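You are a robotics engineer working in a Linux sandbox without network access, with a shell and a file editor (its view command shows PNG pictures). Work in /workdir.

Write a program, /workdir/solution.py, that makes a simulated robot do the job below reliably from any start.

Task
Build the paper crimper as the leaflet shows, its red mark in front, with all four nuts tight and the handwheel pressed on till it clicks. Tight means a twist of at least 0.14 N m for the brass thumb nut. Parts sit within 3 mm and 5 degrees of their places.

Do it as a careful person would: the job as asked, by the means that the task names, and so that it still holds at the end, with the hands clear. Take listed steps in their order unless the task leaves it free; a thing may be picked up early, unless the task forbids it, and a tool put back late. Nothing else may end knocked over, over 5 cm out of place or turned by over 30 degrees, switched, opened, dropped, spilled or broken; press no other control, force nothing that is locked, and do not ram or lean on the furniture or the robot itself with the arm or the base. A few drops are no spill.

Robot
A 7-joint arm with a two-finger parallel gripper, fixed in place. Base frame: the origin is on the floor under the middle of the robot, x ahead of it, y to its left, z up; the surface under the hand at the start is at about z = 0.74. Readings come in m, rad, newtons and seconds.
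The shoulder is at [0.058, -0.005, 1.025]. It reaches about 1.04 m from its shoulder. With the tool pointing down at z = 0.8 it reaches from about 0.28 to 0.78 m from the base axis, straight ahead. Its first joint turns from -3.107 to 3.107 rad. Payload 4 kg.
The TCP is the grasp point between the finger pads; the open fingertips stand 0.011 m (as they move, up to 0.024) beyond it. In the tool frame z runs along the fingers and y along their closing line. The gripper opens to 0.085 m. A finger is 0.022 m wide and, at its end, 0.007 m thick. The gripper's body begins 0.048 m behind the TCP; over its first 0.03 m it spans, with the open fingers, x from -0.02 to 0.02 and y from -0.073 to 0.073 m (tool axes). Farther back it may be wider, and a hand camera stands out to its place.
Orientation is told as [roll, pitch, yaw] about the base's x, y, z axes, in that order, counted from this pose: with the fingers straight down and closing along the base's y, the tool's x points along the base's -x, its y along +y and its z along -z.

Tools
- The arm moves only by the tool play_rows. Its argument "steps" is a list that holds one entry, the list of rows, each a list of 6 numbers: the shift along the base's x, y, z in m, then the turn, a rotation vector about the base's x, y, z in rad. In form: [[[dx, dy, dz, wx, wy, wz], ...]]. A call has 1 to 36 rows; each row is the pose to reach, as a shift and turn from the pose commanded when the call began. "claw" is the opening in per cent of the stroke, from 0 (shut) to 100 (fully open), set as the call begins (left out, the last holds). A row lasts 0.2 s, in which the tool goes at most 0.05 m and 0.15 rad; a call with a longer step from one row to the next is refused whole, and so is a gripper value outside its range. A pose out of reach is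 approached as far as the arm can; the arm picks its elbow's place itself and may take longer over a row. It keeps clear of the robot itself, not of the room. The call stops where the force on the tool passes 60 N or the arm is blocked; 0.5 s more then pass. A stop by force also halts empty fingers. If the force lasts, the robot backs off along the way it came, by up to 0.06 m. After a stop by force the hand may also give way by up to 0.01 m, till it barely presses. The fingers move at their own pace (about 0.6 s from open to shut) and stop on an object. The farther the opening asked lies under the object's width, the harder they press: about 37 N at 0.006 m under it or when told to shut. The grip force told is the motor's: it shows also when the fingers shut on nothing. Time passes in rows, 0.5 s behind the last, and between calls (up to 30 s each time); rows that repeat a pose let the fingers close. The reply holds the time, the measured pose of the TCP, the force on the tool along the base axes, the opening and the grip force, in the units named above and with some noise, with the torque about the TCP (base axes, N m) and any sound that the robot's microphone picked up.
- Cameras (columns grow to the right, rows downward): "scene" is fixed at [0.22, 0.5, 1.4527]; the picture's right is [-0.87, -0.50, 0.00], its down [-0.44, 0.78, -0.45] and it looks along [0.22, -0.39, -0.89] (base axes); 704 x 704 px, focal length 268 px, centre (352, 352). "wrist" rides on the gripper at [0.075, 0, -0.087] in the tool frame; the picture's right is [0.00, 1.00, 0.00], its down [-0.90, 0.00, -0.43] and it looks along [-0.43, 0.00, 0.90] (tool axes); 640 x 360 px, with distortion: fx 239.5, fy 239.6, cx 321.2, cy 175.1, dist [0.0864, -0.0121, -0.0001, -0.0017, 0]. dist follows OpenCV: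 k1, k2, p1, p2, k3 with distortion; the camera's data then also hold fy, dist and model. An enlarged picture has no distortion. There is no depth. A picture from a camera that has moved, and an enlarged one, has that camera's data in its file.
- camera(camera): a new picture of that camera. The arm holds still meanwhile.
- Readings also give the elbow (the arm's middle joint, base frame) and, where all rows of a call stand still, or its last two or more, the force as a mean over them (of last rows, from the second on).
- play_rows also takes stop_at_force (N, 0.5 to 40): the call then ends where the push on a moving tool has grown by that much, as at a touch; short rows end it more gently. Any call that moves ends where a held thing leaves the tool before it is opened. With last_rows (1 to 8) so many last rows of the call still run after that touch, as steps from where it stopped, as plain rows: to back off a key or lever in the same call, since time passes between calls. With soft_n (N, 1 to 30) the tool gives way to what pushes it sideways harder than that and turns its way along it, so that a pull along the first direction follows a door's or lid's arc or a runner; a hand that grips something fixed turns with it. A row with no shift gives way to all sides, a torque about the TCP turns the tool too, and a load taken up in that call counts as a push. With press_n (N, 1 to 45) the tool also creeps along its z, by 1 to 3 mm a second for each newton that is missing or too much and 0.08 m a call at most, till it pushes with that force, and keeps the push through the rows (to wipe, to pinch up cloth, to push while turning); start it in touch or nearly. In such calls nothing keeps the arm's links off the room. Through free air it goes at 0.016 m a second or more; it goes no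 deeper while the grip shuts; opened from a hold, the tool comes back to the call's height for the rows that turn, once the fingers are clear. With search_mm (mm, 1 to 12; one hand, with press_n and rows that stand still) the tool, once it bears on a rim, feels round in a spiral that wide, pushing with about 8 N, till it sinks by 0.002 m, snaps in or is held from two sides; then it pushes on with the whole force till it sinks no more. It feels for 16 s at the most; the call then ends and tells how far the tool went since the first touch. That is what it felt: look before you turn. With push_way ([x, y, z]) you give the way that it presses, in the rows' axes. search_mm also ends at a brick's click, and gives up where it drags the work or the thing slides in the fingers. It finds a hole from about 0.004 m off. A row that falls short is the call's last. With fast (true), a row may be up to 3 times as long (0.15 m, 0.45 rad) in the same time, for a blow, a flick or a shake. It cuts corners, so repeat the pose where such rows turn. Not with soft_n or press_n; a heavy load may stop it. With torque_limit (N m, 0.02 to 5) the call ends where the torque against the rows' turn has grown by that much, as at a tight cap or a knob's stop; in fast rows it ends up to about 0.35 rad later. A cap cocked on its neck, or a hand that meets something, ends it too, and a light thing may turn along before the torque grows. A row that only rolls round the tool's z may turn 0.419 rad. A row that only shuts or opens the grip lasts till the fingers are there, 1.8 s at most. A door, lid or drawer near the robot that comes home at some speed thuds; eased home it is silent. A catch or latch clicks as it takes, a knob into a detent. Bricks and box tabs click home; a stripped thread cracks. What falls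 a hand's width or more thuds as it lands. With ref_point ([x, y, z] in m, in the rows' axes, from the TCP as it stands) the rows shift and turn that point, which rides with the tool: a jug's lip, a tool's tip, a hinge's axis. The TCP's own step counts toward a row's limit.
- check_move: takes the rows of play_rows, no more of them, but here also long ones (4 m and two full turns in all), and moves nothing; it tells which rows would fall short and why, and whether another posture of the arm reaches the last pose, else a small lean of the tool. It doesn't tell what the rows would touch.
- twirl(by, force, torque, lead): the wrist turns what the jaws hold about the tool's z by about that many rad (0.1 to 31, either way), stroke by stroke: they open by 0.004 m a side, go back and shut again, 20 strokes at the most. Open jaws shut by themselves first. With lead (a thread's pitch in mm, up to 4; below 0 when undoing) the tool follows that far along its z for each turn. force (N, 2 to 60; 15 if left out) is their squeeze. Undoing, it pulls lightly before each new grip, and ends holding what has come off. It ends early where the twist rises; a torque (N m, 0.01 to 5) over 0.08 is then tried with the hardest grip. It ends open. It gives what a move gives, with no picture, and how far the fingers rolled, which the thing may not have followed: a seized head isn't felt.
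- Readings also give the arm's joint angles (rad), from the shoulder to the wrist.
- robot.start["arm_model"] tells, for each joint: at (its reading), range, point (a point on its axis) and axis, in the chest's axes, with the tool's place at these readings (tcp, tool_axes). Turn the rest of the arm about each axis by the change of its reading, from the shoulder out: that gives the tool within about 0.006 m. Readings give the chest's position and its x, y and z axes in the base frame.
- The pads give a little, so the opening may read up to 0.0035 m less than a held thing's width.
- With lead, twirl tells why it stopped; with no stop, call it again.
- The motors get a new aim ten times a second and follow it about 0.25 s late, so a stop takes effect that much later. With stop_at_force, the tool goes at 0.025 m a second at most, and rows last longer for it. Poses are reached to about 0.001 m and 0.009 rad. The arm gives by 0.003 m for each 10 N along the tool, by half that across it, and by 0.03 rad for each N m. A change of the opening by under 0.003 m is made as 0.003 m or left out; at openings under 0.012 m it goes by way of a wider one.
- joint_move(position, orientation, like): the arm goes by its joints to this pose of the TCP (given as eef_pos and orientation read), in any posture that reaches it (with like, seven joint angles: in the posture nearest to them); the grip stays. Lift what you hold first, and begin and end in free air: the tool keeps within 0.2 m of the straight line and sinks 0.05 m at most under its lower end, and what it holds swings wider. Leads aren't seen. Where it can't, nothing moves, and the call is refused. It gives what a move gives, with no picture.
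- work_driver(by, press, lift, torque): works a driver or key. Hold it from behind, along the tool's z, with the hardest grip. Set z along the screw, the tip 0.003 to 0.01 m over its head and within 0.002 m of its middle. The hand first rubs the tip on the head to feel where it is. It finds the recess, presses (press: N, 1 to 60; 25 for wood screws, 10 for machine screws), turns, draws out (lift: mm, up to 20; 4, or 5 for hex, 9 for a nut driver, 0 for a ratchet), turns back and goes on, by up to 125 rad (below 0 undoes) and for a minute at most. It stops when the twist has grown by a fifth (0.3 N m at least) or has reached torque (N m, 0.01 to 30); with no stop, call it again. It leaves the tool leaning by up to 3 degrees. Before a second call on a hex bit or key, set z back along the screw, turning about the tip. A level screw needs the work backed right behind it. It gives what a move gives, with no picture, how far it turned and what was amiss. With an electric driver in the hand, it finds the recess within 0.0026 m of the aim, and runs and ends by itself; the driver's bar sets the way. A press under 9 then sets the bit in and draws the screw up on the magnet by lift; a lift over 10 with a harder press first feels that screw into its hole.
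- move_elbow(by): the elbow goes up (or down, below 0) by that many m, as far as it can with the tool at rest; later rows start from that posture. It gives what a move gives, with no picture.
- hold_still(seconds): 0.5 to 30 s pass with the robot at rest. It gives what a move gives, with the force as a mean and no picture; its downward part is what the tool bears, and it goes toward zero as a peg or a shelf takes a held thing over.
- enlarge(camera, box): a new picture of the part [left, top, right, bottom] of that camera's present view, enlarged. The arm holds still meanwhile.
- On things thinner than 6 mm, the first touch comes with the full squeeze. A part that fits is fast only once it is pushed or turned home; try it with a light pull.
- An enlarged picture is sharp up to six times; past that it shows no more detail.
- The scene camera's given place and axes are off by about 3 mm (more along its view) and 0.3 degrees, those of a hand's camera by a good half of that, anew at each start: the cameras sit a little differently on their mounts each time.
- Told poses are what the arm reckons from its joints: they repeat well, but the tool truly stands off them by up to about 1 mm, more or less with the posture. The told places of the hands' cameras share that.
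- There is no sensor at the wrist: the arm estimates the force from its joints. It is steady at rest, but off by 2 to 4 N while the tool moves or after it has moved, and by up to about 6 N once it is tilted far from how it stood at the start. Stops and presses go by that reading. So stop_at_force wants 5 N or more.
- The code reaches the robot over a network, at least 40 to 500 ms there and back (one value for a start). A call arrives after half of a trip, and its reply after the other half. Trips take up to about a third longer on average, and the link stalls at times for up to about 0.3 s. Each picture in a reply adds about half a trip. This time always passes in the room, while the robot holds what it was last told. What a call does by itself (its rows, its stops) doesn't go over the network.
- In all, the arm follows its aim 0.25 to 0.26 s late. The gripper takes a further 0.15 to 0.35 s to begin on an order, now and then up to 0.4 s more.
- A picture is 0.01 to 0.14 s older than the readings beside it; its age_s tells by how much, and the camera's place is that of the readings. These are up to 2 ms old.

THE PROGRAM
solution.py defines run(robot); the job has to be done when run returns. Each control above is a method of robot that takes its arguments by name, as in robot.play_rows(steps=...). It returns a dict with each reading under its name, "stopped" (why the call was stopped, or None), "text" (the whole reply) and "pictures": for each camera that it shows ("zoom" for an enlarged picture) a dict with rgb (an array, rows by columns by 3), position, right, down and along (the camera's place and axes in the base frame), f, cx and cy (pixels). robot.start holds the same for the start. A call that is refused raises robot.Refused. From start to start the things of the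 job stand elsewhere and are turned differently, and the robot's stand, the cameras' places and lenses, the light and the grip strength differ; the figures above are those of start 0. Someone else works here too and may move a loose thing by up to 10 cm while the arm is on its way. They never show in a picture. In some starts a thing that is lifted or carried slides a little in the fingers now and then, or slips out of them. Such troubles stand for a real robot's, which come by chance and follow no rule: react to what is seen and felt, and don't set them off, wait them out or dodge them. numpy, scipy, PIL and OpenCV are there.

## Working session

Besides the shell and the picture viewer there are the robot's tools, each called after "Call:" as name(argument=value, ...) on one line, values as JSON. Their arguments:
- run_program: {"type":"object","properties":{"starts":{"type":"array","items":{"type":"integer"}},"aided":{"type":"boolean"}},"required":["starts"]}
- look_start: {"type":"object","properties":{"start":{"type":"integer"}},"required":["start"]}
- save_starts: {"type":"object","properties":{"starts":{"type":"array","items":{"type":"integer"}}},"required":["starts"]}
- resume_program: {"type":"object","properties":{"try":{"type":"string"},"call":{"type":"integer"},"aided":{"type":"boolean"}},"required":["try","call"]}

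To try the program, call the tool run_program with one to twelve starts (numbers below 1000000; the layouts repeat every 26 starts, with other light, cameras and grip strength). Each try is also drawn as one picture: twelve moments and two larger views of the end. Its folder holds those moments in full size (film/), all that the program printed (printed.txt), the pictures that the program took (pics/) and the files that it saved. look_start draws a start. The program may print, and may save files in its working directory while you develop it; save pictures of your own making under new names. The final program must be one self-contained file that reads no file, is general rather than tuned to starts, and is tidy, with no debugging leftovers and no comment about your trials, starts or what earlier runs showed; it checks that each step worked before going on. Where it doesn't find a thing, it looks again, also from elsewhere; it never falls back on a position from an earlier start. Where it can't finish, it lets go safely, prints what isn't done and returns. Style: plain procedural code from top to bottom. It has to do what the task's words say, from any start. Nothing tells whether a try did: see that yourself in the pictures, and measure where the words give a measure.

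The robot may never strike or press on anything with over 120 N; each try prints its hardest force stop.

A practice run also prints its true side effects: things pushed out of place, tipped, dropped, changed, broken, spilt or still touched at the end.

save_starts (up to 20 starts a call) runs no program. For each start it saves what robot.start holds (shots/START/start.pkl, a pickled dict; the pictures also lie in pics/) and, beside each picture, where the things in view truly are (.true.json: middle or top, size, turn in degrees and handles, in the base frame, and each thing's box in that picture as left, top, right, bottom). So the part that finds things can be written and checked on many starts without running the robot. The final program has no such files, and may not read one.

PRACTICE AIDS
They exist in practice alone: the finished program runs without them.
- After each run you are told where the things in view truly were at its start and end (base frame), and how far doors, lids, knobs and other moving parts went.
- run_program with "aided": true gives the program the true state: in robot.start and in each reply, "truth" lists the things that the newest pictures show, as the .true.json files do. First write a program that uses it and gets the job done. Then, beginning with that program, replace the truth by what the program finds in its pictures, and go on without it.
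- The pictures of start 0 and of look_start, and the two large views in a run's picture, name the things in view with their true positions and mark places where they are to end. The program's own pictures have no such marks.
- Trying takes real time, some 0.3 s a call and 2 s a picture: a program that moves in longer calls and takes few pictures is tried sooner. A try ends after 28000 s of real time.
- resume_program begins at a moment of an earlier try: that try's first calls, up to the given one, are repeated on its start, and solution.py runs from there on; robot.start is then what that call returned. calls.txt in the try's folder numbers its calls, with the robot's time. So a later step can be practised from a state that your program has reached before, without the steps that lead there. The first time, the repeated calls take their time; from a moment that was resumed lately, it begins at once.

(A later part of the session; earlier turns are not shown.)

```bash
cd /workdir && wc -l src/*.py dev/*.py && cat src/a_geo.py src/b_kit.py
```

```text
  196 src/a_geo.py
  121 src/b_kit.py
  222 src/c_vision.py
  154 src/d_arm.py
  279 src/e_look.py
  168 src/f_plan.py
    5 dev/build.py
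   25 dev/dv.py
   17 dev/e1.py
   42 dev/e2.py
   28 dev/e3.py
   24 dev/e4.py
  155 dev/geo.py
   62 dev/lib0.py
   60 dev/measure.py
   42 dev/measure2.py
   24 dev/measure3.py
   13 dev/mont.py
   32 dev/spy.py
   50 dev/vis0.py
 1719 total
"""Builds the paper crimper in the order of its leaflet.

Things are found by fitting their edges to pictures. Each part is looked at from close by, picked
up, measured in the hand together with the base, put on, and checked in a further picture.
Lengths are in mm and angles in degrees unless said otherwise; poses are 4 x 4 matrices.
"""
import functools
import itertools

import cv2
import numpy as np
from scipy.ndimage import maximum_filter
from scipy.spatial import ConvexHull
from scipy.spatial.transform import Rotation

X, Y, Z = np.eye(3)
SAME = np.eye(4)


# ---------------------------------------------------------------- poses

def unit(v):
    return v / np.maximum(np.linalg.norm(v, axis=-1, keepdims=True), 1e-12)


def shift(*p):
    pose = np.eye(4)
    pose[:3, 3] = np.ravel(p)
    return pose


def turn(axis, angle):
    pose = np.eye(4)
    pose[:3, :3] = Rotation.from_rotvec(np.asarray(axis, float) * angle, degrees=True).as_matrix()
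    return pose


def apply(pose, points):
    return np.asarray(points, float) @ pose[:3, :3].T + pose[:3, 3]


def inverse(pose):
    back = np.eye(4)
    back[:3, :3] = pose[:3, :3].T
    back[:3, 3] = -pose[:3, 3] @ pose[:3, :3]
    return back


def nudged(pose, step):
    """The pose shifted by step[:3] and turned about its own origin by step[3:] (rad)."""
    new = pose.copy()
    new[:3, :3] = Rotation.from_rotvec(step[3:]).as_matrix() @ pose[:3, :3]
    new[:3, 3] += step[:3]
    return new


def step_between(start, end):
    spin = Rotation.from_matrix(end[:3, :3] @ start[:3, :3].T).as_rotvec()
    return np.r_[end[:3, 3] - start[:3, 3], spin]


def angle_between(a, b):
    return np.degrees(np.arccos(np.clip(unit(a) @ unit(b), -1, 1)))


def heading(v):
    return np.degrees(np.arctan2(v[1], v[0]))


def wrap(angle, period=360):
    return (angle + period / 2) % period - period / 2


# ---------------------------------------------------------------- shapes
# An edge is a table of samples: point, tangent, the normals of the two faces, rounding radius.
# A solid is a convex body, given by its corners and by its planes (normal, offset).

def edge_rows(points, tangents, first, second, radius):
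    columns = [np.broadcast_to(np.asarray(c, float), points.shape) for c in (points, tangents, first, second)]
    return np.c_[np.hstack(columns), np.full(len(points), radius)]


def line(a, b, first=(0, 0, 0), second=(0, 0, 0), radius=0.0, spacing=2.5):
    a, b = np.asarray(a, float), np.asarray(b, float)
    count = max(2, int(round(np.linalg.norm(b - a) / spacing)))
    along = (np.arange(count)[:, None] + 1) / (count + 1)
    return edge_rows(a + along * (b - a), unit(b - a), first, second, radius)


def spokes(axis, count):
    u = unit(np.cross(axis, X if abs(axis[0]) < 0.9 else Y))
    angles = np.arange(count)[:, None] * 2 * np.pi / count
    return np.cos(angles) * u + np.sin(angles) * np.cross(axis, u)


def ring(centre, normal, size, count=20, rim=False, radius=0.0):
    """A circle on a face: the mouth of a hole or, as a rim, the end of a cylinder."""
    out = spokes(normal, count)
    return edge_rows(np.asarray(centre) + (size - radius) * out - radius * normal, np.cross(normal, out),
                     normal, out if rim else normal, radius)


def box_edges(low, high, radius=0.0, spacing=2.5):
    ends = {-1: np.asarray(low, float) + radius, 1: np.asarray(high, float) - radius}
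    edges = []
    for i in range(3):
        j, k = (i + 1) % 3, (i + 2) % 3
        for s in (-1, 1):
            for t in (-1, 1):
                a, b = ends[-1].copy(), ends[1].copy()
                a[j] = b[j] = ends[s][j]
                a[k] = b[k] = ends[t][k]
                edges.append(line(a, b, s * np.eye(3)[j], t * np.eye(3)[k], radius, spacing))
    return np.vstack(edges)


def hull(corners):
    corners = np.asarray(corners, float)
    return corners, np.unique(ConvexHull(corners).equations.round(6), axis=0)


def box(low, high):
    return hull(list(itertools.product(*zip(low, high))))


def prism(half, profile):
    return hull([(x, y, z) for x in (-half, half) for y, z in profile])


def rod(radius, bottom, top, foot=(0, 0, 0)):
    return hull(np.vstack([foot + radius * spokes(Z, 16) + height * Z for height in (bottom, top)]))


def placed(solids, pose):
    moved = []
    for corners, planes in solids:
        normals = planes[:, :3] @ pose[:3, :3].T
        moved.append((apply(pose, corners), np.c_[normals, planes[:, 3] - normals @ pose[:3, 3]]))
    return moved


def corners_of(solids):
    return np.vstack([corners for corners, _ in solids])


def skin(solid, spacing):
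    """Points all over a solid's surface."""
    corners, points = solid[0], []
    for triangle in corners[ConvexHull(corners).simplices]:
        count = int(2 * np.ptp(triangle, axis=0).max() / spacing) + 1
        i, j = np.tril_indices(count + 1)
        points.append(np.c_[count - i, i - j, j] @ triangle / count)
    points = np.vstack(points)
    return np.vstack([corners, points[np.unique(np.round(points / spacing), axis=0, return_index=True)[1]]])


def distances(points, solids, limit=30.0):
    """How far each point is from the nearest solid, up to the limit; below 0 inside one."""
    nearest = np.full(len(points), limit)
    for corners, planes in solids:
        near = ((points > corners.min(axis=0) - limit) & (points < corners.max(axis=0) + limit)).all(axis=1)
        if near.any():
            nearest[near] = np.minimum(nearest[near], (points[near] @ planes[:, :3].T + planes[:, 3]).max(axis=1))
    return nearest


def hidden(points, eye, solids, grow):
    """Which points the solids, grown by that much, hide from the eye."""
    blocked = np.zeros(len(points), bool)
    for _, planes in solids:
        outside = points @ planes[:, :3].T + planes[:, 3] - grow
        rate = (eye - points) @ planes[:, :3].T
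        rate = np.where(np.abs(rate) < 1e-9, 1e-9, rate)
        cut = -outside / rate
        enter = np.where(rate < 0, cut, 0).max(axis=1)
        leave = np.where(rate > 0, cut, 1).min(axis=1)
        blocked |= np.maximum(enter, 0) < np.minimum(leave, 1)
    return blocked


def outline(shape, eye):
    """Points and tangents of the edges that an eye, given in the shape's frame, sees."""
    point, tangent, first, second, radius = np.hsplit(shape["edges"], [3, 6, 9, 12])
    sight = unit(eye - point)
    facing = np.maximum((first * sight).sum(1), (second * sight).sum(1)) > 0.08
    sharp = radius[:, 0] == 0
    points, tangents = [point[sharp & facing]], [tangent[sharp & facing]]
    for sign in (-1, 1):
        side = sign * unit(np.cross(tangent, sight))
        grazed = ~sharp & ((side * first).sum(1) >= 0) & ((side * second).sum(1) >= 0)
        points.append((point + radius * side)[grazed])
        tangents.append(tangent[grazed])
    points, tangents = np.vstack(points), np.vstack(tangents)
    seen = ~hidden(points, eye, shape["solids"], -0.7)
    seen &= np.abs((unit(eye - points) * tangents).sum(1)) < 0.97
    return points[seen], tangents[seen]


# ---------------------------------------------------------------- the kit
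# A part's frame lies in its middle, with z along its holes or its axis. The base's frame lies in
# the middle of the plate's top, with x to the right when the red mark is in front.

TABLE_HEIGHT = 740
MAT = np.array([700, 300, 8])
PLATE = np.array([190, 150, 14])
STUDS = [np.array([x, y, 0]) for x in (-75, 75) for y in (-24, 24)]
PINS = [np.array([x, y, 0]) for x in (-42, 42) for y in (-44, 44)]
STUD_TOP, PIN_TOP, SHAFT_END = 86, 11.5, 112

# Colours as log(red / green) and log(blue / green), each from its palest to its deepest.
TINTS = {"mat": ((-0.06, 0.01), (-0.16, 0.05)), "teal": ((-0.26, -0.04), (-0.65, -0.12)),
         "cream": ((0.03, -0.08), (0.09, -0.18)), "wood": ((0.14, -0.27), (0.27, -0.5)),
         "brass": ((0.05, -0.45), (0.35, -1.4)), "red": ((0.45, 0.12), (1.3, 0.33)),
         "steel": ((-0.02, 0.01), (0.03, -0.05))}


def bar_shape(half, holes=(), hole_size=0.0, spacing=2.5):
    half = np.array(half, float)
    mouths = [ring((x, 0, side * half[2]), side * Z, hole_size) for x in holes for side in (-1, 1)]
    return dict(edges=np.vstack([box_edges(-half, half, spacing=spacing)] + mouths), solids=[box(-half, half)])


def block_shape():
    edges = bar_shape((35, 8, 16), (-24, 24), 3.5)["edges"]
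    edges = [edges[(np.abs(edges[:, 0]) > 6.5) | (edges[:, 2] < 15)]]
    for s in (-1, 1):
        edges.append(line((5.5 * s, -8, 16), (5.5 * s, 8, 16), Z, -s * X))
        edges.append(line((-5.5, 8 * s, 5.5), (5.5, 8 * s, 5.5), Z, s * Y))
        edges += [line((5.5 * s, 8 * t, 16), (5.5 * s, 8 * t, 5.5), t * Y, -s * X) for t in (-1, 1)]
    solids = [box((-35, -8, -16), (35, 8, 5.5)), box((-35, -8, -16), (-5.5, 8, 16)), box((5.5, -8, -16), (35, 8, 16))]
    return dict(edges=np.vstack(edges), solids=solids)


def roller_shape(shaft_end):
    edges = [line(-62 * Z, 62 * Z, radius=15.5)]
    for s, end in ((-1, 88), (1, shaft_end)):
        edges += [ring(66 * s * Z, s * Z, 14.8, 48, rim=True), ring(end * s * Z, s * Z, 5, 24, rim=True, radius=1),
                  line(67 * s * Z, (end - 1) * s * Z, radius=5)]
    return dict(edges=np.vstack(edges), solids=[rod(15.5, -66, 66), rod(5, -88, shaft_end)])


def nut_shape():
    edges = [line(-4.5 * Z, 4.5 * Z, radius=11, spacing=1.5)]
    for s in (-1, 1):
        edges += [ring(5.5 * s * Z, s * Z, 11, 48, rim=True, radius=1), ring(5.5 * s * Z, s * Z, 3.2, 24)]
    return dict(edges=np.vstack(edges), solids=[rod(10.8, -5.3, 5.3)])


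def wheel_shape():
    edges = [ring(-7 * Z, -Z, 24.3, 60, rim=True), ring(-7 * Z, -Z, 5.25, 30), ring(7 * Z, Z, 24.9, 60, rim=True),
             line(-7 * Z, 7 * Z, radius=24.9, spacing=1.5), ring(10 * Z, Z, 22, 40, rim=True)]
    return dict(edges=np.vstack(edges), solids=[rod(25, -7, 7), rod(22, 7, 10)])


def peg_shape():
    edges = [ring(7 * s * Z, s * Z, 7, 40, rim=True, radius=1.2) for s in (-1, 1)]
    edges += [line(-6 * Z, 6 * Z, radius=7, spacing=1.5), line(-18 * Z, -8 * Z, radius=3)]
    return dict(edges=np.vstack(edges), solids=[rod(6.9, -6.8, 6.8), rod(3, -19, -6.8)])


def base_shape():
    low, high = -PLATE * (0.5, 0.5, 1), PLATE * (0.5, 0.5, 0)
    mark = box_edges((-30, -73.5, -1), (30, -66.5, 0), spacing=3)
    edges = [box_edges(low + (0.8, 0.8, 0), high - (0.8, 0.8, 0), 1.0, 5), mark[mark[:, 2] == 0]]
    solids = [box(low + (0.8, 0.8, 0), high - (0.8, 0.8, 0))]
    for feet, top in ((STUDS, STUD_TOP - 0.3), (PINS, PIN_TOP)):
        for foot in feet:
            edges += [line(foot + 2 * Z, foot + (top - 2) * Z, radius=3, spacing=3), ring(foot + top * Z, Z, 1.85, 10)]
            solids.append(rod(3, 0, top - 0.5, foot))
    return dict(edges=np.vstack(edges), solids=solids)


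def leaflet_shape():
    """The board that leans back behind the mat; its frame lies in the middle of its foot."""
    foot, top = np.array([0, 0, 3.0]), np.array([0, 150, 263.0])
    face = unit(np.cross(X, top - foot))
    edges = [line(end - 210 * X, end + 210 * X, face, face, spacing=8) for end in (foot, top)]
    edges += [line(foot + x * X, top + x * X, face, face, spacing=8) for x in (-210, 210)]
    corners = [end + x * X for end in (foot, top, 150 * Y) for x in (-210, 210)]
    return dict(edges=np.vstack(edges), solids=[hull(corners)])


ON_SIDE, ON_END, OVERTURNED = turn(X, 90), turn(Y, 90), turn(X, 180)

# rests: the ways in which a thing can lie, each with the turn after which it then looks the same.
# pitch: the step in which pictures are searched for it. perch: how high a holder may keep it.
SHAPES = {
    "mat": dict(bar_shape(MAT / 2, spacing=12), tint="mat"),
    "base": dict(base_shape(), tint="teal"),
    "leaflet": leaflet_shape(),
    "gold roller": dict(roller_shape(SHAFT_END), tint="brass", round=True, pitch=3, perch=1.2, rests=[(ON_END, 360)]),
    "silver roller": dict(roller_shape(88), tint="steel", round=True, pitch=3, perch=1.2, rests=[(ON_END, 180)]),
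    "feed table": dict(bar_shape((58, 20, 20.5), (-42, 42), 3.35), tint="wood", pitch=2.5,
                       rests=[(SAME, 180), (ON_SIDE, 180)]),
    "handwheel": dict(wheel_shape(), tint="red", round=True, pitch=2,
                      rests=[(ON_END, 360), (SAME, 1), (OVERTURNED, 1)]),
    "bearing block": dict(block_shape(), tint="cream", pitch=1.6,
                          rests=[(SAME, 180), (ON_SIDE, 360), (OVERTURNED, 180)]),
    "bearing cap": dict(bar_shape((35, 8, 4), (-24, 24), 3.5), tint="teal", pitch=1.6,
                        rests=[(SAME, 180), (ON_SIDE, 180)]),
    "thumb nut": dict(nut_shape(), tint="brass", round=True, pitch=1, rests=[(SAME, 1), (ON_END, 180)]),
    "guide peg": dict(peg_shape(), tint="red", round=True, pitch=1.2, rests=[(SAME, 1), (ON_END, 360)]),
    "peg stand": dict(bar_shape((10, 10, 8), (0,), 3.4), tint="wood", pitch=1.2, rests=[(SAME, 90)]),
}
for lopsided in ("gold roller", "handwheel", "guide peg"):
    SHAPES[lopsided]["ends differ"] = True
KIT = {"gold roller": 1, "silver roller": 1, "feed table": 2, "handwheel": 1, "bearing block": 4, "bearing cap": 2,
       "thumb nut": 4, "guide peg": 2, "peg stand": 2}


def solids_of(kind, pose):
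    return placed(SHAPES[kind]["solids"], pose)


def resting(kind, pose, height):
    """The pose raised or lowered till the thing's lowest point is at that height."""
    return shift((height - corners_of(solids_of(kind, pose))[:, 2].min()) * Z) @ pose
```

```bash
cd /workdir && cat src/c_vision.py src/d_arm.py
```

```text
# ---------------------------------------------------------------- pictures

def camera_pose(picture):
    pose = shift(1000 * np.asarray(picture["position"]))
    axes = np.transpose([picture["right"], picture["down"], picture["along"]])
    pose[:3, :3] = Rotation.from_matrix(axes).as_matrix()
    return pose


def make_view(picture, correction=SAME, screens=()):
    """A picture without distortion; screens are solids that may hide things in it."""
    image = cv2.GaussianBlur(np.asarray(picture["rgb"], np.float32), (0, 0), 0.8)
    return dict(image=image, told=camera_pose(picture), camera=camera_pose(picture) @ correction, f=picture["f"],
                centre=np.array([picture["cx"], picture["cy"]]) - 0.5, screens=list(screens), cast=np.zeros(2))


def project(view, points):
    local = apply(inverse(view["camera"]), points)
    depth = np.maximum(local[..., 2:], 1.0)
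    return view["f"] * local[..., :2] / depth + view["centre"], depth[..., 0]


def inside(view, pixels, margin=3):
    height, width = view["image"].shape[:2]
    return ((pixels >= margin) & (pixels < (width - margin, height - margin))).all(axis=-1)


def sample(image, pixels):
    return cv2.remap(image, pixels.astype(np.float32), None, cv2.INTER_LINEAR, borderMode=cv2.BORDER_REPLICATE)


def tint_of(colours):
    return np.log((colours[..., ::2] + 6) / (colours[..., 1:2] + 6))


def likeness(colours, cast, name):
    """From 0 to 1: how near the colours are to the named tint."""
    tint, (pale, deep) = tint_of(colours) - cast, np.array(TINTS[name])
    nearest = pale + np.clip((tint - pale) @ (deep - pale) / np.sum((deep - pale) ** 2), 0, 1)[..., None] * (deep - pale)
    leeway = 0.035 + 0.14 * np.linalg.norm(nearest, axis=-1)
    return np.clip(2 - np.linalg.norm(tint - nearest, axis=-1) / leeway, 0, 1)


def colour_cast(colours, name):
    """The camera's colour cast, from colours that mostly have the named tint."""
    return np.median(tint_of(colours).reshape(-1, 2), axis=0) - np.mean(TINTS[name], axis=0)


def colour_match(view, kind, pose, screens=()):
    """The share of the thing's body that has its colour, less where its surroundings have it too."""
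    body = SHAPES[kind]["solids"][0][0]
    rim = cv2.convexHull(project(view, apply(pose, body))[0].astype(np.float32))[:, 0]
    rim = np.vstack([np.linspace(a, b, 5)[1:] for a, b in zip(rim, np.roll(rim, 1, axis=0))])
    middle, depth = project(view, pose[:3, 3])
    shares = []
    for pixels in (np.vstack([middle + part * (rim - middle) for part in (0.45, 0.65, 0.85)]),
                   rim + unit(rim - middle) * 5 * view["f"] / depth):
        points = apply(view["camera"], depth * np.c_[(pixels - view["centre"]) / view["f"], np.ones(len(pixels))])
        pixels = pixels[inside(view, pixels) & ~hidden(points, view["camera"][:3, 3], view["screens"] + list(screens), 0)]
        if len(pixels) == 0:
            return shares[0] if shares else 0.0
        shares.append(likeness(sample(view["image"], pixels[None]), view["cast"], SHAPES[kind]["tint"]).mean())
    return shares[0] * (1 if SHAPES[kind]["tint"] == "cream" else min(1, 1.3 - 1.2 * shares[1]))


def edges_in_sight(view, shape, pose, screens):
    """The edge samples that the view shows: points, pixels, directions there, and pixels per mm."""
    eye = view["camera"][:3, 3]
    points, tangents = outline(shape, apply(inverse(pose), eye))
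    points, tangents = apply(pose, points), tangents @ pose[:3, :3].T
    pixels, depth = project(view, points)
    keep = inside(view, pixels) & ~hidden(points, eye, view["screens"] + list(screens), 0.7)
    along = unit(project(view, points + 0.1 * tangents)[0] - pixels)
    return points[keep], pixels[keep], along[keep], view["f"] / depth[keep]


def match_edges(view, shape, pose, reach, screens=()):
    """Pairs the edge samples in sight with the picture's edges within about `reach`.

    Gives the samples, the directions in which they are off, by how much, and their weights.
    """
    points, pixels, along, scale = edges_in_sight(view, shape, pose, screens)
    if len(points) < 4:
        return np.zeros((0, 3)), np.zeros((0, 3)), np.zeros(0), np.zeros(0)
    across = along[:, ::-1] * (-1, 1)
    spread = max(1.5, reach * np.median(scale))
    offsets = np.arange(-np.ceil(2 * spread) - 2, np.ceil(2 * spread) + 3)
    profile = np.mean([sample(view["image"], (pixels + slide * along)[:, None] + offsets[:, None] * across[:, None])
                       for slide in (-2, 0, 2)], axis=0)
    slope = np.linalg.norm(profile[:, 2:] - profile[:, :-2], axis=2)
    left, middle, right = slope[:, :-2], slope[:, 1:-1], slope[:, 2:]
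    contrast = (middle / (np.linalg.norm(profile[:, 2:-2], axis=2) + 40)) ** 2
    strength = np.where((middle > left) & (middle >= right), contrast / (contrast + 0.05 ** 2), 0)
    where = offsets[2:-2] + np.clip(0.5 * (left - right) / np.minimum(left - 2 * middle + right, -1e-6), -1, 1)
    best = np.arange(len(points)), np.argmax(strength * np.exp(-0.5 * (where / spread) ** 2), axis=1)
    gap, strength = where[best], strength[best]
    ways = np.c_[across, -(across * (pixels - view["centre"])).sum(1) / view["f"]] @ view["camera"][:3, :3].T
    return points, ways, gap / scale, strength / (1 + (gap / (0.6 * spread)) ** 2) ** 2


def edge_noise(view, pose, reach):
    return 0.8 * max(reach, 1.5 * project(view, pose[:3, 3])[1] / view["f"])


REACHES = (4, 3, 2, 1.5, 1, 0.7, 0.5, 0.35, 0.35)


def fit(views, shape, guess, slack, axes=SAME, screens=(), start=None, reaches=REACHES):
    """The pose near the guess at which the shape's edges match best, and how well (0 to 1).

    slack tells how far off the guess may be, along and about the three axes.
    """
    basis = np.kron(np.eye(2), axes[:3, :3])
    prior = basis @ np.diag(np.r_[slack[:3], np.radians(slack[3:])] ** -2.0) @ basis.T
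    pose = guess if start is None else start
    for reach in reaches:
        matrix, pull, weights = prior.copy(), prior @ step_between(pose, guess), []
        for view in views:
            points, ways, gaps, weight = match_edges(view, shape, pose, reach, screens)
            rows = np.c_[ways, np.cross(points - pose[:3, 3], ways)]
            trust = weight / edge_noise(view, pose, reach) ** 2
            matrix += rows.T @ (rows * trust[:, None])
            pull += rows.T @ (trust * gaps)
            weights.append(weight)
        pose = nudged(pose, np.linalg.solve(matrix, pull))
    weights = np.concatenate(weights)
    return pose, float(weights.sum() / max(len(weights), 30))


def evidence(view, kind, pose, screens=()):
    """From 0 to 1: how surely the view shows the thing there, by its colour and its edges every way."""
    _, ways, _, weight = match_edges(view, SHAPES[kind], pose, 0.5, screens)
    ways = unit(ways @ view["camera"][:3, :2])
    shares = (ways @ spokes(Z, 16)[:8, :2].T) ** 4
    weakest = (weight @ shares / (shares.sum(axis=0) + 1)).min()
    return np.sqrt(weakest * weight.sum() / max(len(weight), 30) * min(1, colour_match(view, kind, pose, screens) / 0.7) ** 2)


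def doubled(directions):
    """Directions as doubled-angle vectors, weighted so that rare ones count as much as common ones."""
    angle = 2 * np.arctan2(directions[:, 1], directions[:, 0])
    vectors = np.c_[np.cos(angle), np.sin(angle)]
    weights = 1 / (np.exp(3 * (vectors @ vectors.T - 1)).mean(axis=1) + 0.1)
    return vectors * weights[:, None] / weights.sum()


def likely_poses(view, shape, guess, slack, span, axes=SAME, screens=(), turns=40, most=4):
    """The guess turned within the slack and shifted across the view, in the ways that match best."""
    depth = project(view, guess[:3, 3])[1]
    scale = min(1, 1.4 * depth / view["f"])
    field = np.dstack(edge_field(cv2.resize(view["image"], None, fx=scale, fy=scale, interpolation=cv2.INTER_AREA)))
    steps = np.arange(-span, span + 0.1, max(1, span / 20))
    offsets = np.array(list(itertools.product(steps, steps)))
    spins = np.random.default_rng(0).uniform(-2, 2, (turns, 3)) * np.radians(slack[3:]) @ axes[:3, :3].T
    found = []
    for spin in np.vstack([np.zeros(3), spins]):
        pose = nudged(guess, np.r_[0, 0, 0, spin])
        _, pixels, along, _ = edges_in_sight(view, shape, pose, screens)
        if len(pixels) > 10:
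            shifted = scale * (pixels[:, None] + 0.5 + offsets * view["f"] / depth) - 0.5
            score = np.einsum("ijk,ik->j", sample(field, shifted), doubled(along))
            found.append((score.max(), shift(view["camera"][:3, :2] @ offsets[score.argmax()]) @ pose))
    return [pose for _, pose in sorted(found, key=lambda pair: -pair[0])[:most]]


def top_view(view, plane, extent, pitch):
    """The picture laid on a level plane, within the extent: the image, and its first pixel's pose."""
    height, width = view["image"].shape[:2]
    camera = inverse(plane) @ view["camera"]
    rays = np.c_[([(0, 0), (width, 0), (0, height), (width, height)] - view["centre"]) / view["f"], np.ones(4)]
    rays = rays @ camera[:3, :3].T
    reached = camera[:2, 3] + rays[:, :2] * camera[2, 3] / np.maximum(-rays[:, 2:], 0.01)
    low, high = np.clip([reached.min(axis=0), reached.max(axis=0)], -np.asarray(extent), extent)
    x, y = np.meshgrid(np.arange(low[0], high[0] + pitch, pitch), np.arange(low[1], high[1] + pitch, pitch))
    pixels = project(view, apply(plane, np.dstack([x, y, 0 * x])))[0]
    return sample(view["image"], pixels), inside(view, pixels), plane @ shift(*low, 0)


def edge_field(image, blur=1.0, faint=0.035):
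    """Edge directions as doubled-angle vectors, of length near 1 on any clear edge."""
    smooth = cv2.GaussianBlur(image, (0, 0), blur)
    dx, dy = (cv2.Sobel(smooth, -1, *order) / 4 for order in ((1, 0), (0, 1)))
    xx, xy, yy = (dx * dx).sum(2), (dx * dy).sum(2), (dy * dy).sum(2)
    floor = (faint * (np.linalg.norm(smooth, axis=2) + 40)) ** 2
    return (yy - xx) / (xx + yy + floor), -2 * xy / (xx + yy + floor)


def sightings(view, kind, rest, period, ground, extent, pitch=1.0, most=6):
    """Scores and poses at which the top outline and the colour of a thing on the ground show best."""
    shape, lying = SHAPES[kind], resting(kind, rest, 0)
    points, tangents = outline(shape, apply(inverse(lying), 1e5 * Z))
    points, tangents = apply(lying, points), tangents @ lying[:3, :3].T
    level = np.percentile(points[:, 2], 60 if kind != "base" else 10)
    points, tangents = (values[np.abs(points[:, 2] - level) < (16 if "round" in shape else 4)] for values in (points, tangents))
    image, valid, origin = top_view(view, ground @ shift(level * Z), extent, pitch)
    colour = likeness(image, view["cast"], shape["tint"]) * valid
    if colour.sum() * pitch ** 2 < 60:
        return []
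    layers = [(layer * valid).astype(np.float32) for layer in (*edge_field(image), colour)]
    size = int(np.linalg.norm(points[:, :2], axis=1).max() / pitch) + 2
    angles = np.linspace(0, period, int(np.ceil(period / min(15, 140 / size))), endpoint=False)
    best, best_angle = np.zeros(valid.shape, np.float32), np.zeros(valid.shape)
    for angle in angles:
        x, y = np.round(apply(turn(Z, angle), points)[:, :2] / pitch + size).astype(int).T
        double = doubled(apply(turn(Z, angle), tangents))
        kernels = np.zeros((3, 2 * size + 1, 2 * size + 1), np.float32)
        np.add.at(kernels[0], (y, x), double[:, 0])
        np.add.at(kernels[1], (y, x), double[:, 1])
        body = apply(turn(Z, angle) @ lying, shape["solids"][0][0])[:, :2] / pitch + size
        cv2.fillConvexPoly(kernels[2], cv2.convexHull(np.round(body).astype(np.int32)), 1)
        kernels[2] /= kernels[2].sum()
        cosine, sine, coloured = (cv2.filter2D(layer, -1, kernel, borderType=cv2.BORDER_CONSTANT)
                                  for layer, kernel in zip(layers, kernels))
        score = (cosine + sine + 0.1) * coloured
        best_angle[score > best] = angle
        best = np.maximum(best, score)
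    peaks = np.argwhere((best == maximum_filter(best, max(9, size // 2))) & (best > 0.2))
    found = [(best[row, column], origin @ shift(pitch * column, pitch * row, -level) @ turn(Z, best_angle[row, column]) @ lying)
             for row, column in peaks]
    return sorted(found, key=lambda pair: -pair[0])[:most]


# ---------------------------------------------------------------- the arm
# The dict "cell" holds the robot, its latest readings and all that is known about the things.

UPPER_ARM, FOREARM, WRIST_TO_TCP, REACH, STROKE = 420.8, 314.4, 309.5, 728, 85
DOWN = turn(Y, 180)

# A finger is given from the middle of its pad's front edge, the rest of the hand from the TCP.
FINGER = [box((-11, 0, -37.5), (11, 6.6, 0)), prism(7.5, [(6, -3), (13, -6), (32, -46), (6, -46)]),
          box((-19.5, 1, -80), (19.5, 32, -43))]
PALM = [box((-20, -64, -95), (20, 64, -54)), rod(46, -310, -78), box((40, -22, -115), (100, 22, -72)),
        box((30, -48, -180), (85, 48, -148)), box((-68, -20, -150), (-30, 20, -98))]
FINGER_SKIN = np.vstack([skin(solid, spacing) for solid, spacing in zip(FINGER, (3, 3, 6))])
PALM_SKIN = np.vstack([skin(solid, spacing) for solid, spacing in zip(PALM, (6, 14, 6, 10, 8))])


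class Trouble(Exception):
    """A step has not gone as planned."""


def fingertip(width):
    """How far the fingertips stand beyond the TCP at an opening."""
    return np.sqrt(57.5 ** 2 - (width / 2 - 5.5) ** 2) - 33


def finger_poses(width):
    return [turn(Z, angle) @ shift(0, width / 2, fingertip(width)) for angle in (0, 180)]


@functools.lru_cache
def hand_points(width):
    """Points on the fingers, on the links that join them to the palm, and on the rest of the hand."""
    joints = (width / 2 + 7.5, fingertip(width) - 45), (13, -78)
    link = skin(prism(19.5, [(y + dy, z + dz) for y, z in joints for dy, dz in 7 * spokes(Z, 8)[:, :2]]), 5)
    return np.vstack([apply(pose, FINGER_SKIN) for pose in finger_poses(width)] + [link, link * (1, -1, 1), PALM_SKIN])


def take_in(cell, reply):
    tool = shift(1000 * np.asarray(reply["eef_pos"]))
    tool[:3, :3] = Rotation.from_euler("xyz", reply["orientation"]).as_matrix()
    cell.update(tool=tool @ DOWN, width=1000 * reply["gripper_width"], force=np.asarray(reply["ft_force"]),
                last_joint=np.degrees(reply["joint angles"][-1]))
    return reply


def wrist_from_shoulder(cell, tool):
    return apply(tool, -WRIST_TO_TCP * Z) - cell["shoulder"]


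def stance(cell, tool, winding=0):
    """Splits the tool's orientation into a heading and a lean (a rotation vector, rad).

    Also gives how far the wrist is wound from the middle of its range, where the camera is on the
    side away from the robot; of all such angles the one nearest to the winding given.
    """
    spin = Rotation.from_matrix((tool @ DOWN)[:3, :3] @ np.diag([-1, -1, 1]))
    azimuth = heading(wrist_from_shoulder(cell, tool))
    winding += wrap(2 * heading(spin.as_quat()[[3, 2]]) - azimuth - winding)
    return azimuth + winding, (Rotation.from_euler("z", -azimuth - winding, degrees=True) * spin).as_rotvec(), winding


def tool_at(position, facing, lean=(0, 0, 0)):
    """The tool pointing down but for the lean, with its camera on the side that it faces."""
    return shift(position) @ turn(Z, facing) @ turn(np.degrees(lean), 1) @ OVERTURNED


def strain(cell, tool):
    """How awkward a pose is for the arm: about 0 if it is easy, infinite if it is out of reach."""
    out = wrist_from_shoulder(cell, tool)
    span = np.linalg.norm(out)
    if not 260 < span <= REACH:
        return np.inf
    rise = np.arcsin(out[2] / span) - np.arccos((span ** 2 + FOREARM ** 2 - UPPER_ARM ** 2) / (2 * span * FOREARM))
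    forearm = (np.cos(rise) * unit(out * (1, 1, 0)) + np.sin(rise) * Z) @ tool[:3, :3]
    bend, winding = angle_between(forearm, Z), max(abs(heading(forearm)), abs(stance(cell, tool)[2]))
    if not 15 < bend < 114 or winding > 165:
        return np.inf
    return (winding / 110) ** 4 + (max(0, span - 700) / 18) ** 2 + (max(0, 35 - bend) / 12) ** 2


def within_reach(cell, tool, pivot=None):
    """The tool leaned outward about the pivot (its fingertips, if none is given) as far as it must."""
    out = wrist_from_shoulder(cell, tool)
    pivot = apply(tool, 20 * Z) if pivot is None else pivot
    leaned, angle = tool, 0
    while np.linalg.norm(wrist_from_shoulder(cell, leaned)) > REACH and angle < 25:
        angle += max(0.1, (np.linalg.norm(wrist_from_shoulder(cell, leaned)) - REACH) / 7)
        leaned = shift(pivot) @ turn(unit(np.cross(out, Z)), angle) @ shift(-pivot) @ tool
    return leaned


def leg(cell, start, end, pace=45.0):
    """Poses, one for each row, from start to end, turning the way that the wrist has room for."""
    first = np.r_[start[:3, 3], np.hstack(stance(cell, start, cell["last_joint"])[:2])]
    last = np.r_[end[:3, 3], np.hstack(stance(cell, end)[:2])]
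    if abs(wrap(last[3] - first[3])) < 12:
        last[3] = first[3] + wrap(last[3] - first[3])
    change = last - first
    swing = np.hypot(np.radians(change[3]), np.linalg.norm(change[4:]))
    count = int(max(np.linalg.norm(change[:3]) / pace, swing / 0.135)) + 1
    return [tool_at(at[:3], at[3], at[4:]) for at in np.linspace(first, last, count + 1)[1:]]


def play(cell, poses, opening=None, **options):
    """Takes the tool through the poses; tells why it stopped short, if it did."""
    if opening is not None:
        options["claw"] = float(np.clip(100 * opening / STROKE, 0, 100))
    start = cell["tool"]
    for first in range(0, len(poses), 36):
        rows = [(step_between(start, pose) / (1000, 1000, 1000, 1, 1, 1)).tolist() for pose in poses[first:first + 36]]
        try:
            reply = take_in(cell, cell["robot"].play_rows(steps=[rows], **options))
        except cell["robot"].Refused as refusal:
            raise Trouble(f"a move was refused: {refusal}")
        if reply["stopped"]:
            return reply["stopped"]
        start = poses[first:first + 36][-1]
    return None


def check_arrival(cell, goal, stopped):
    off = step_between(cell["tool"], goal)
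    if np.linalg.norm(off[:3]) > 4 or np.linalg.norm(off[3:]) > 0.05:
        raise Trouble(f"the hand did not get there ({stopped or 'out of reach'})")


def move(cell, goal, pace=45.0, opening=None, **options):
    check_arrival(cell, goal, play(cell, leg(cell, cell["tool"], goal, pace), opening, **options))


def set_opening(cell, opening):
    play(cell, [cell["tool"]], opening)


def raised(cell, tool):
    """The tool lifted, if need be, till it and its load clear everything on the mat."""
    points = np.vstack([apply(pose, FINGER[0][0]) for pose in finger_poses(0) + finger_poses(STROKE)] + [corners_of(PALM)])
    if cell["held"]:
        points = np.vstack([points, corners_of(solids_of(cell["held"]["kind"], cell["held"]["grip"]))])
    return shift(max(0, cell["base"][2, 3] + STUD_TOP + 14 - apply(tool, points)[:, 2].min()) * Z) @ tool


def travel(cell, goal, opening=None):
    """Goes up, across and down to the goal."""
    start = cell["tool"]
    poses = [start]
    above = [within_reach(cell, raised(cell, pose)) for pose in (start, goal)]
    across = [within_reach(cell, raised(cell, pose)) for pose in leg(cell, *above, 40)]
    for pose in [above[0], above[0]] + across + [above[1], goal]:
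        gap = step_between(poses[-1], pose)
        count = int(np.linalg.norm(gap[:3]) / 48) + 1
        poses += [nudged(poses[-1], gap * (i + 1) / count) for i in range(count)]
    check_arrival(cell, goal, play(cell, poses[1:], opening))
```

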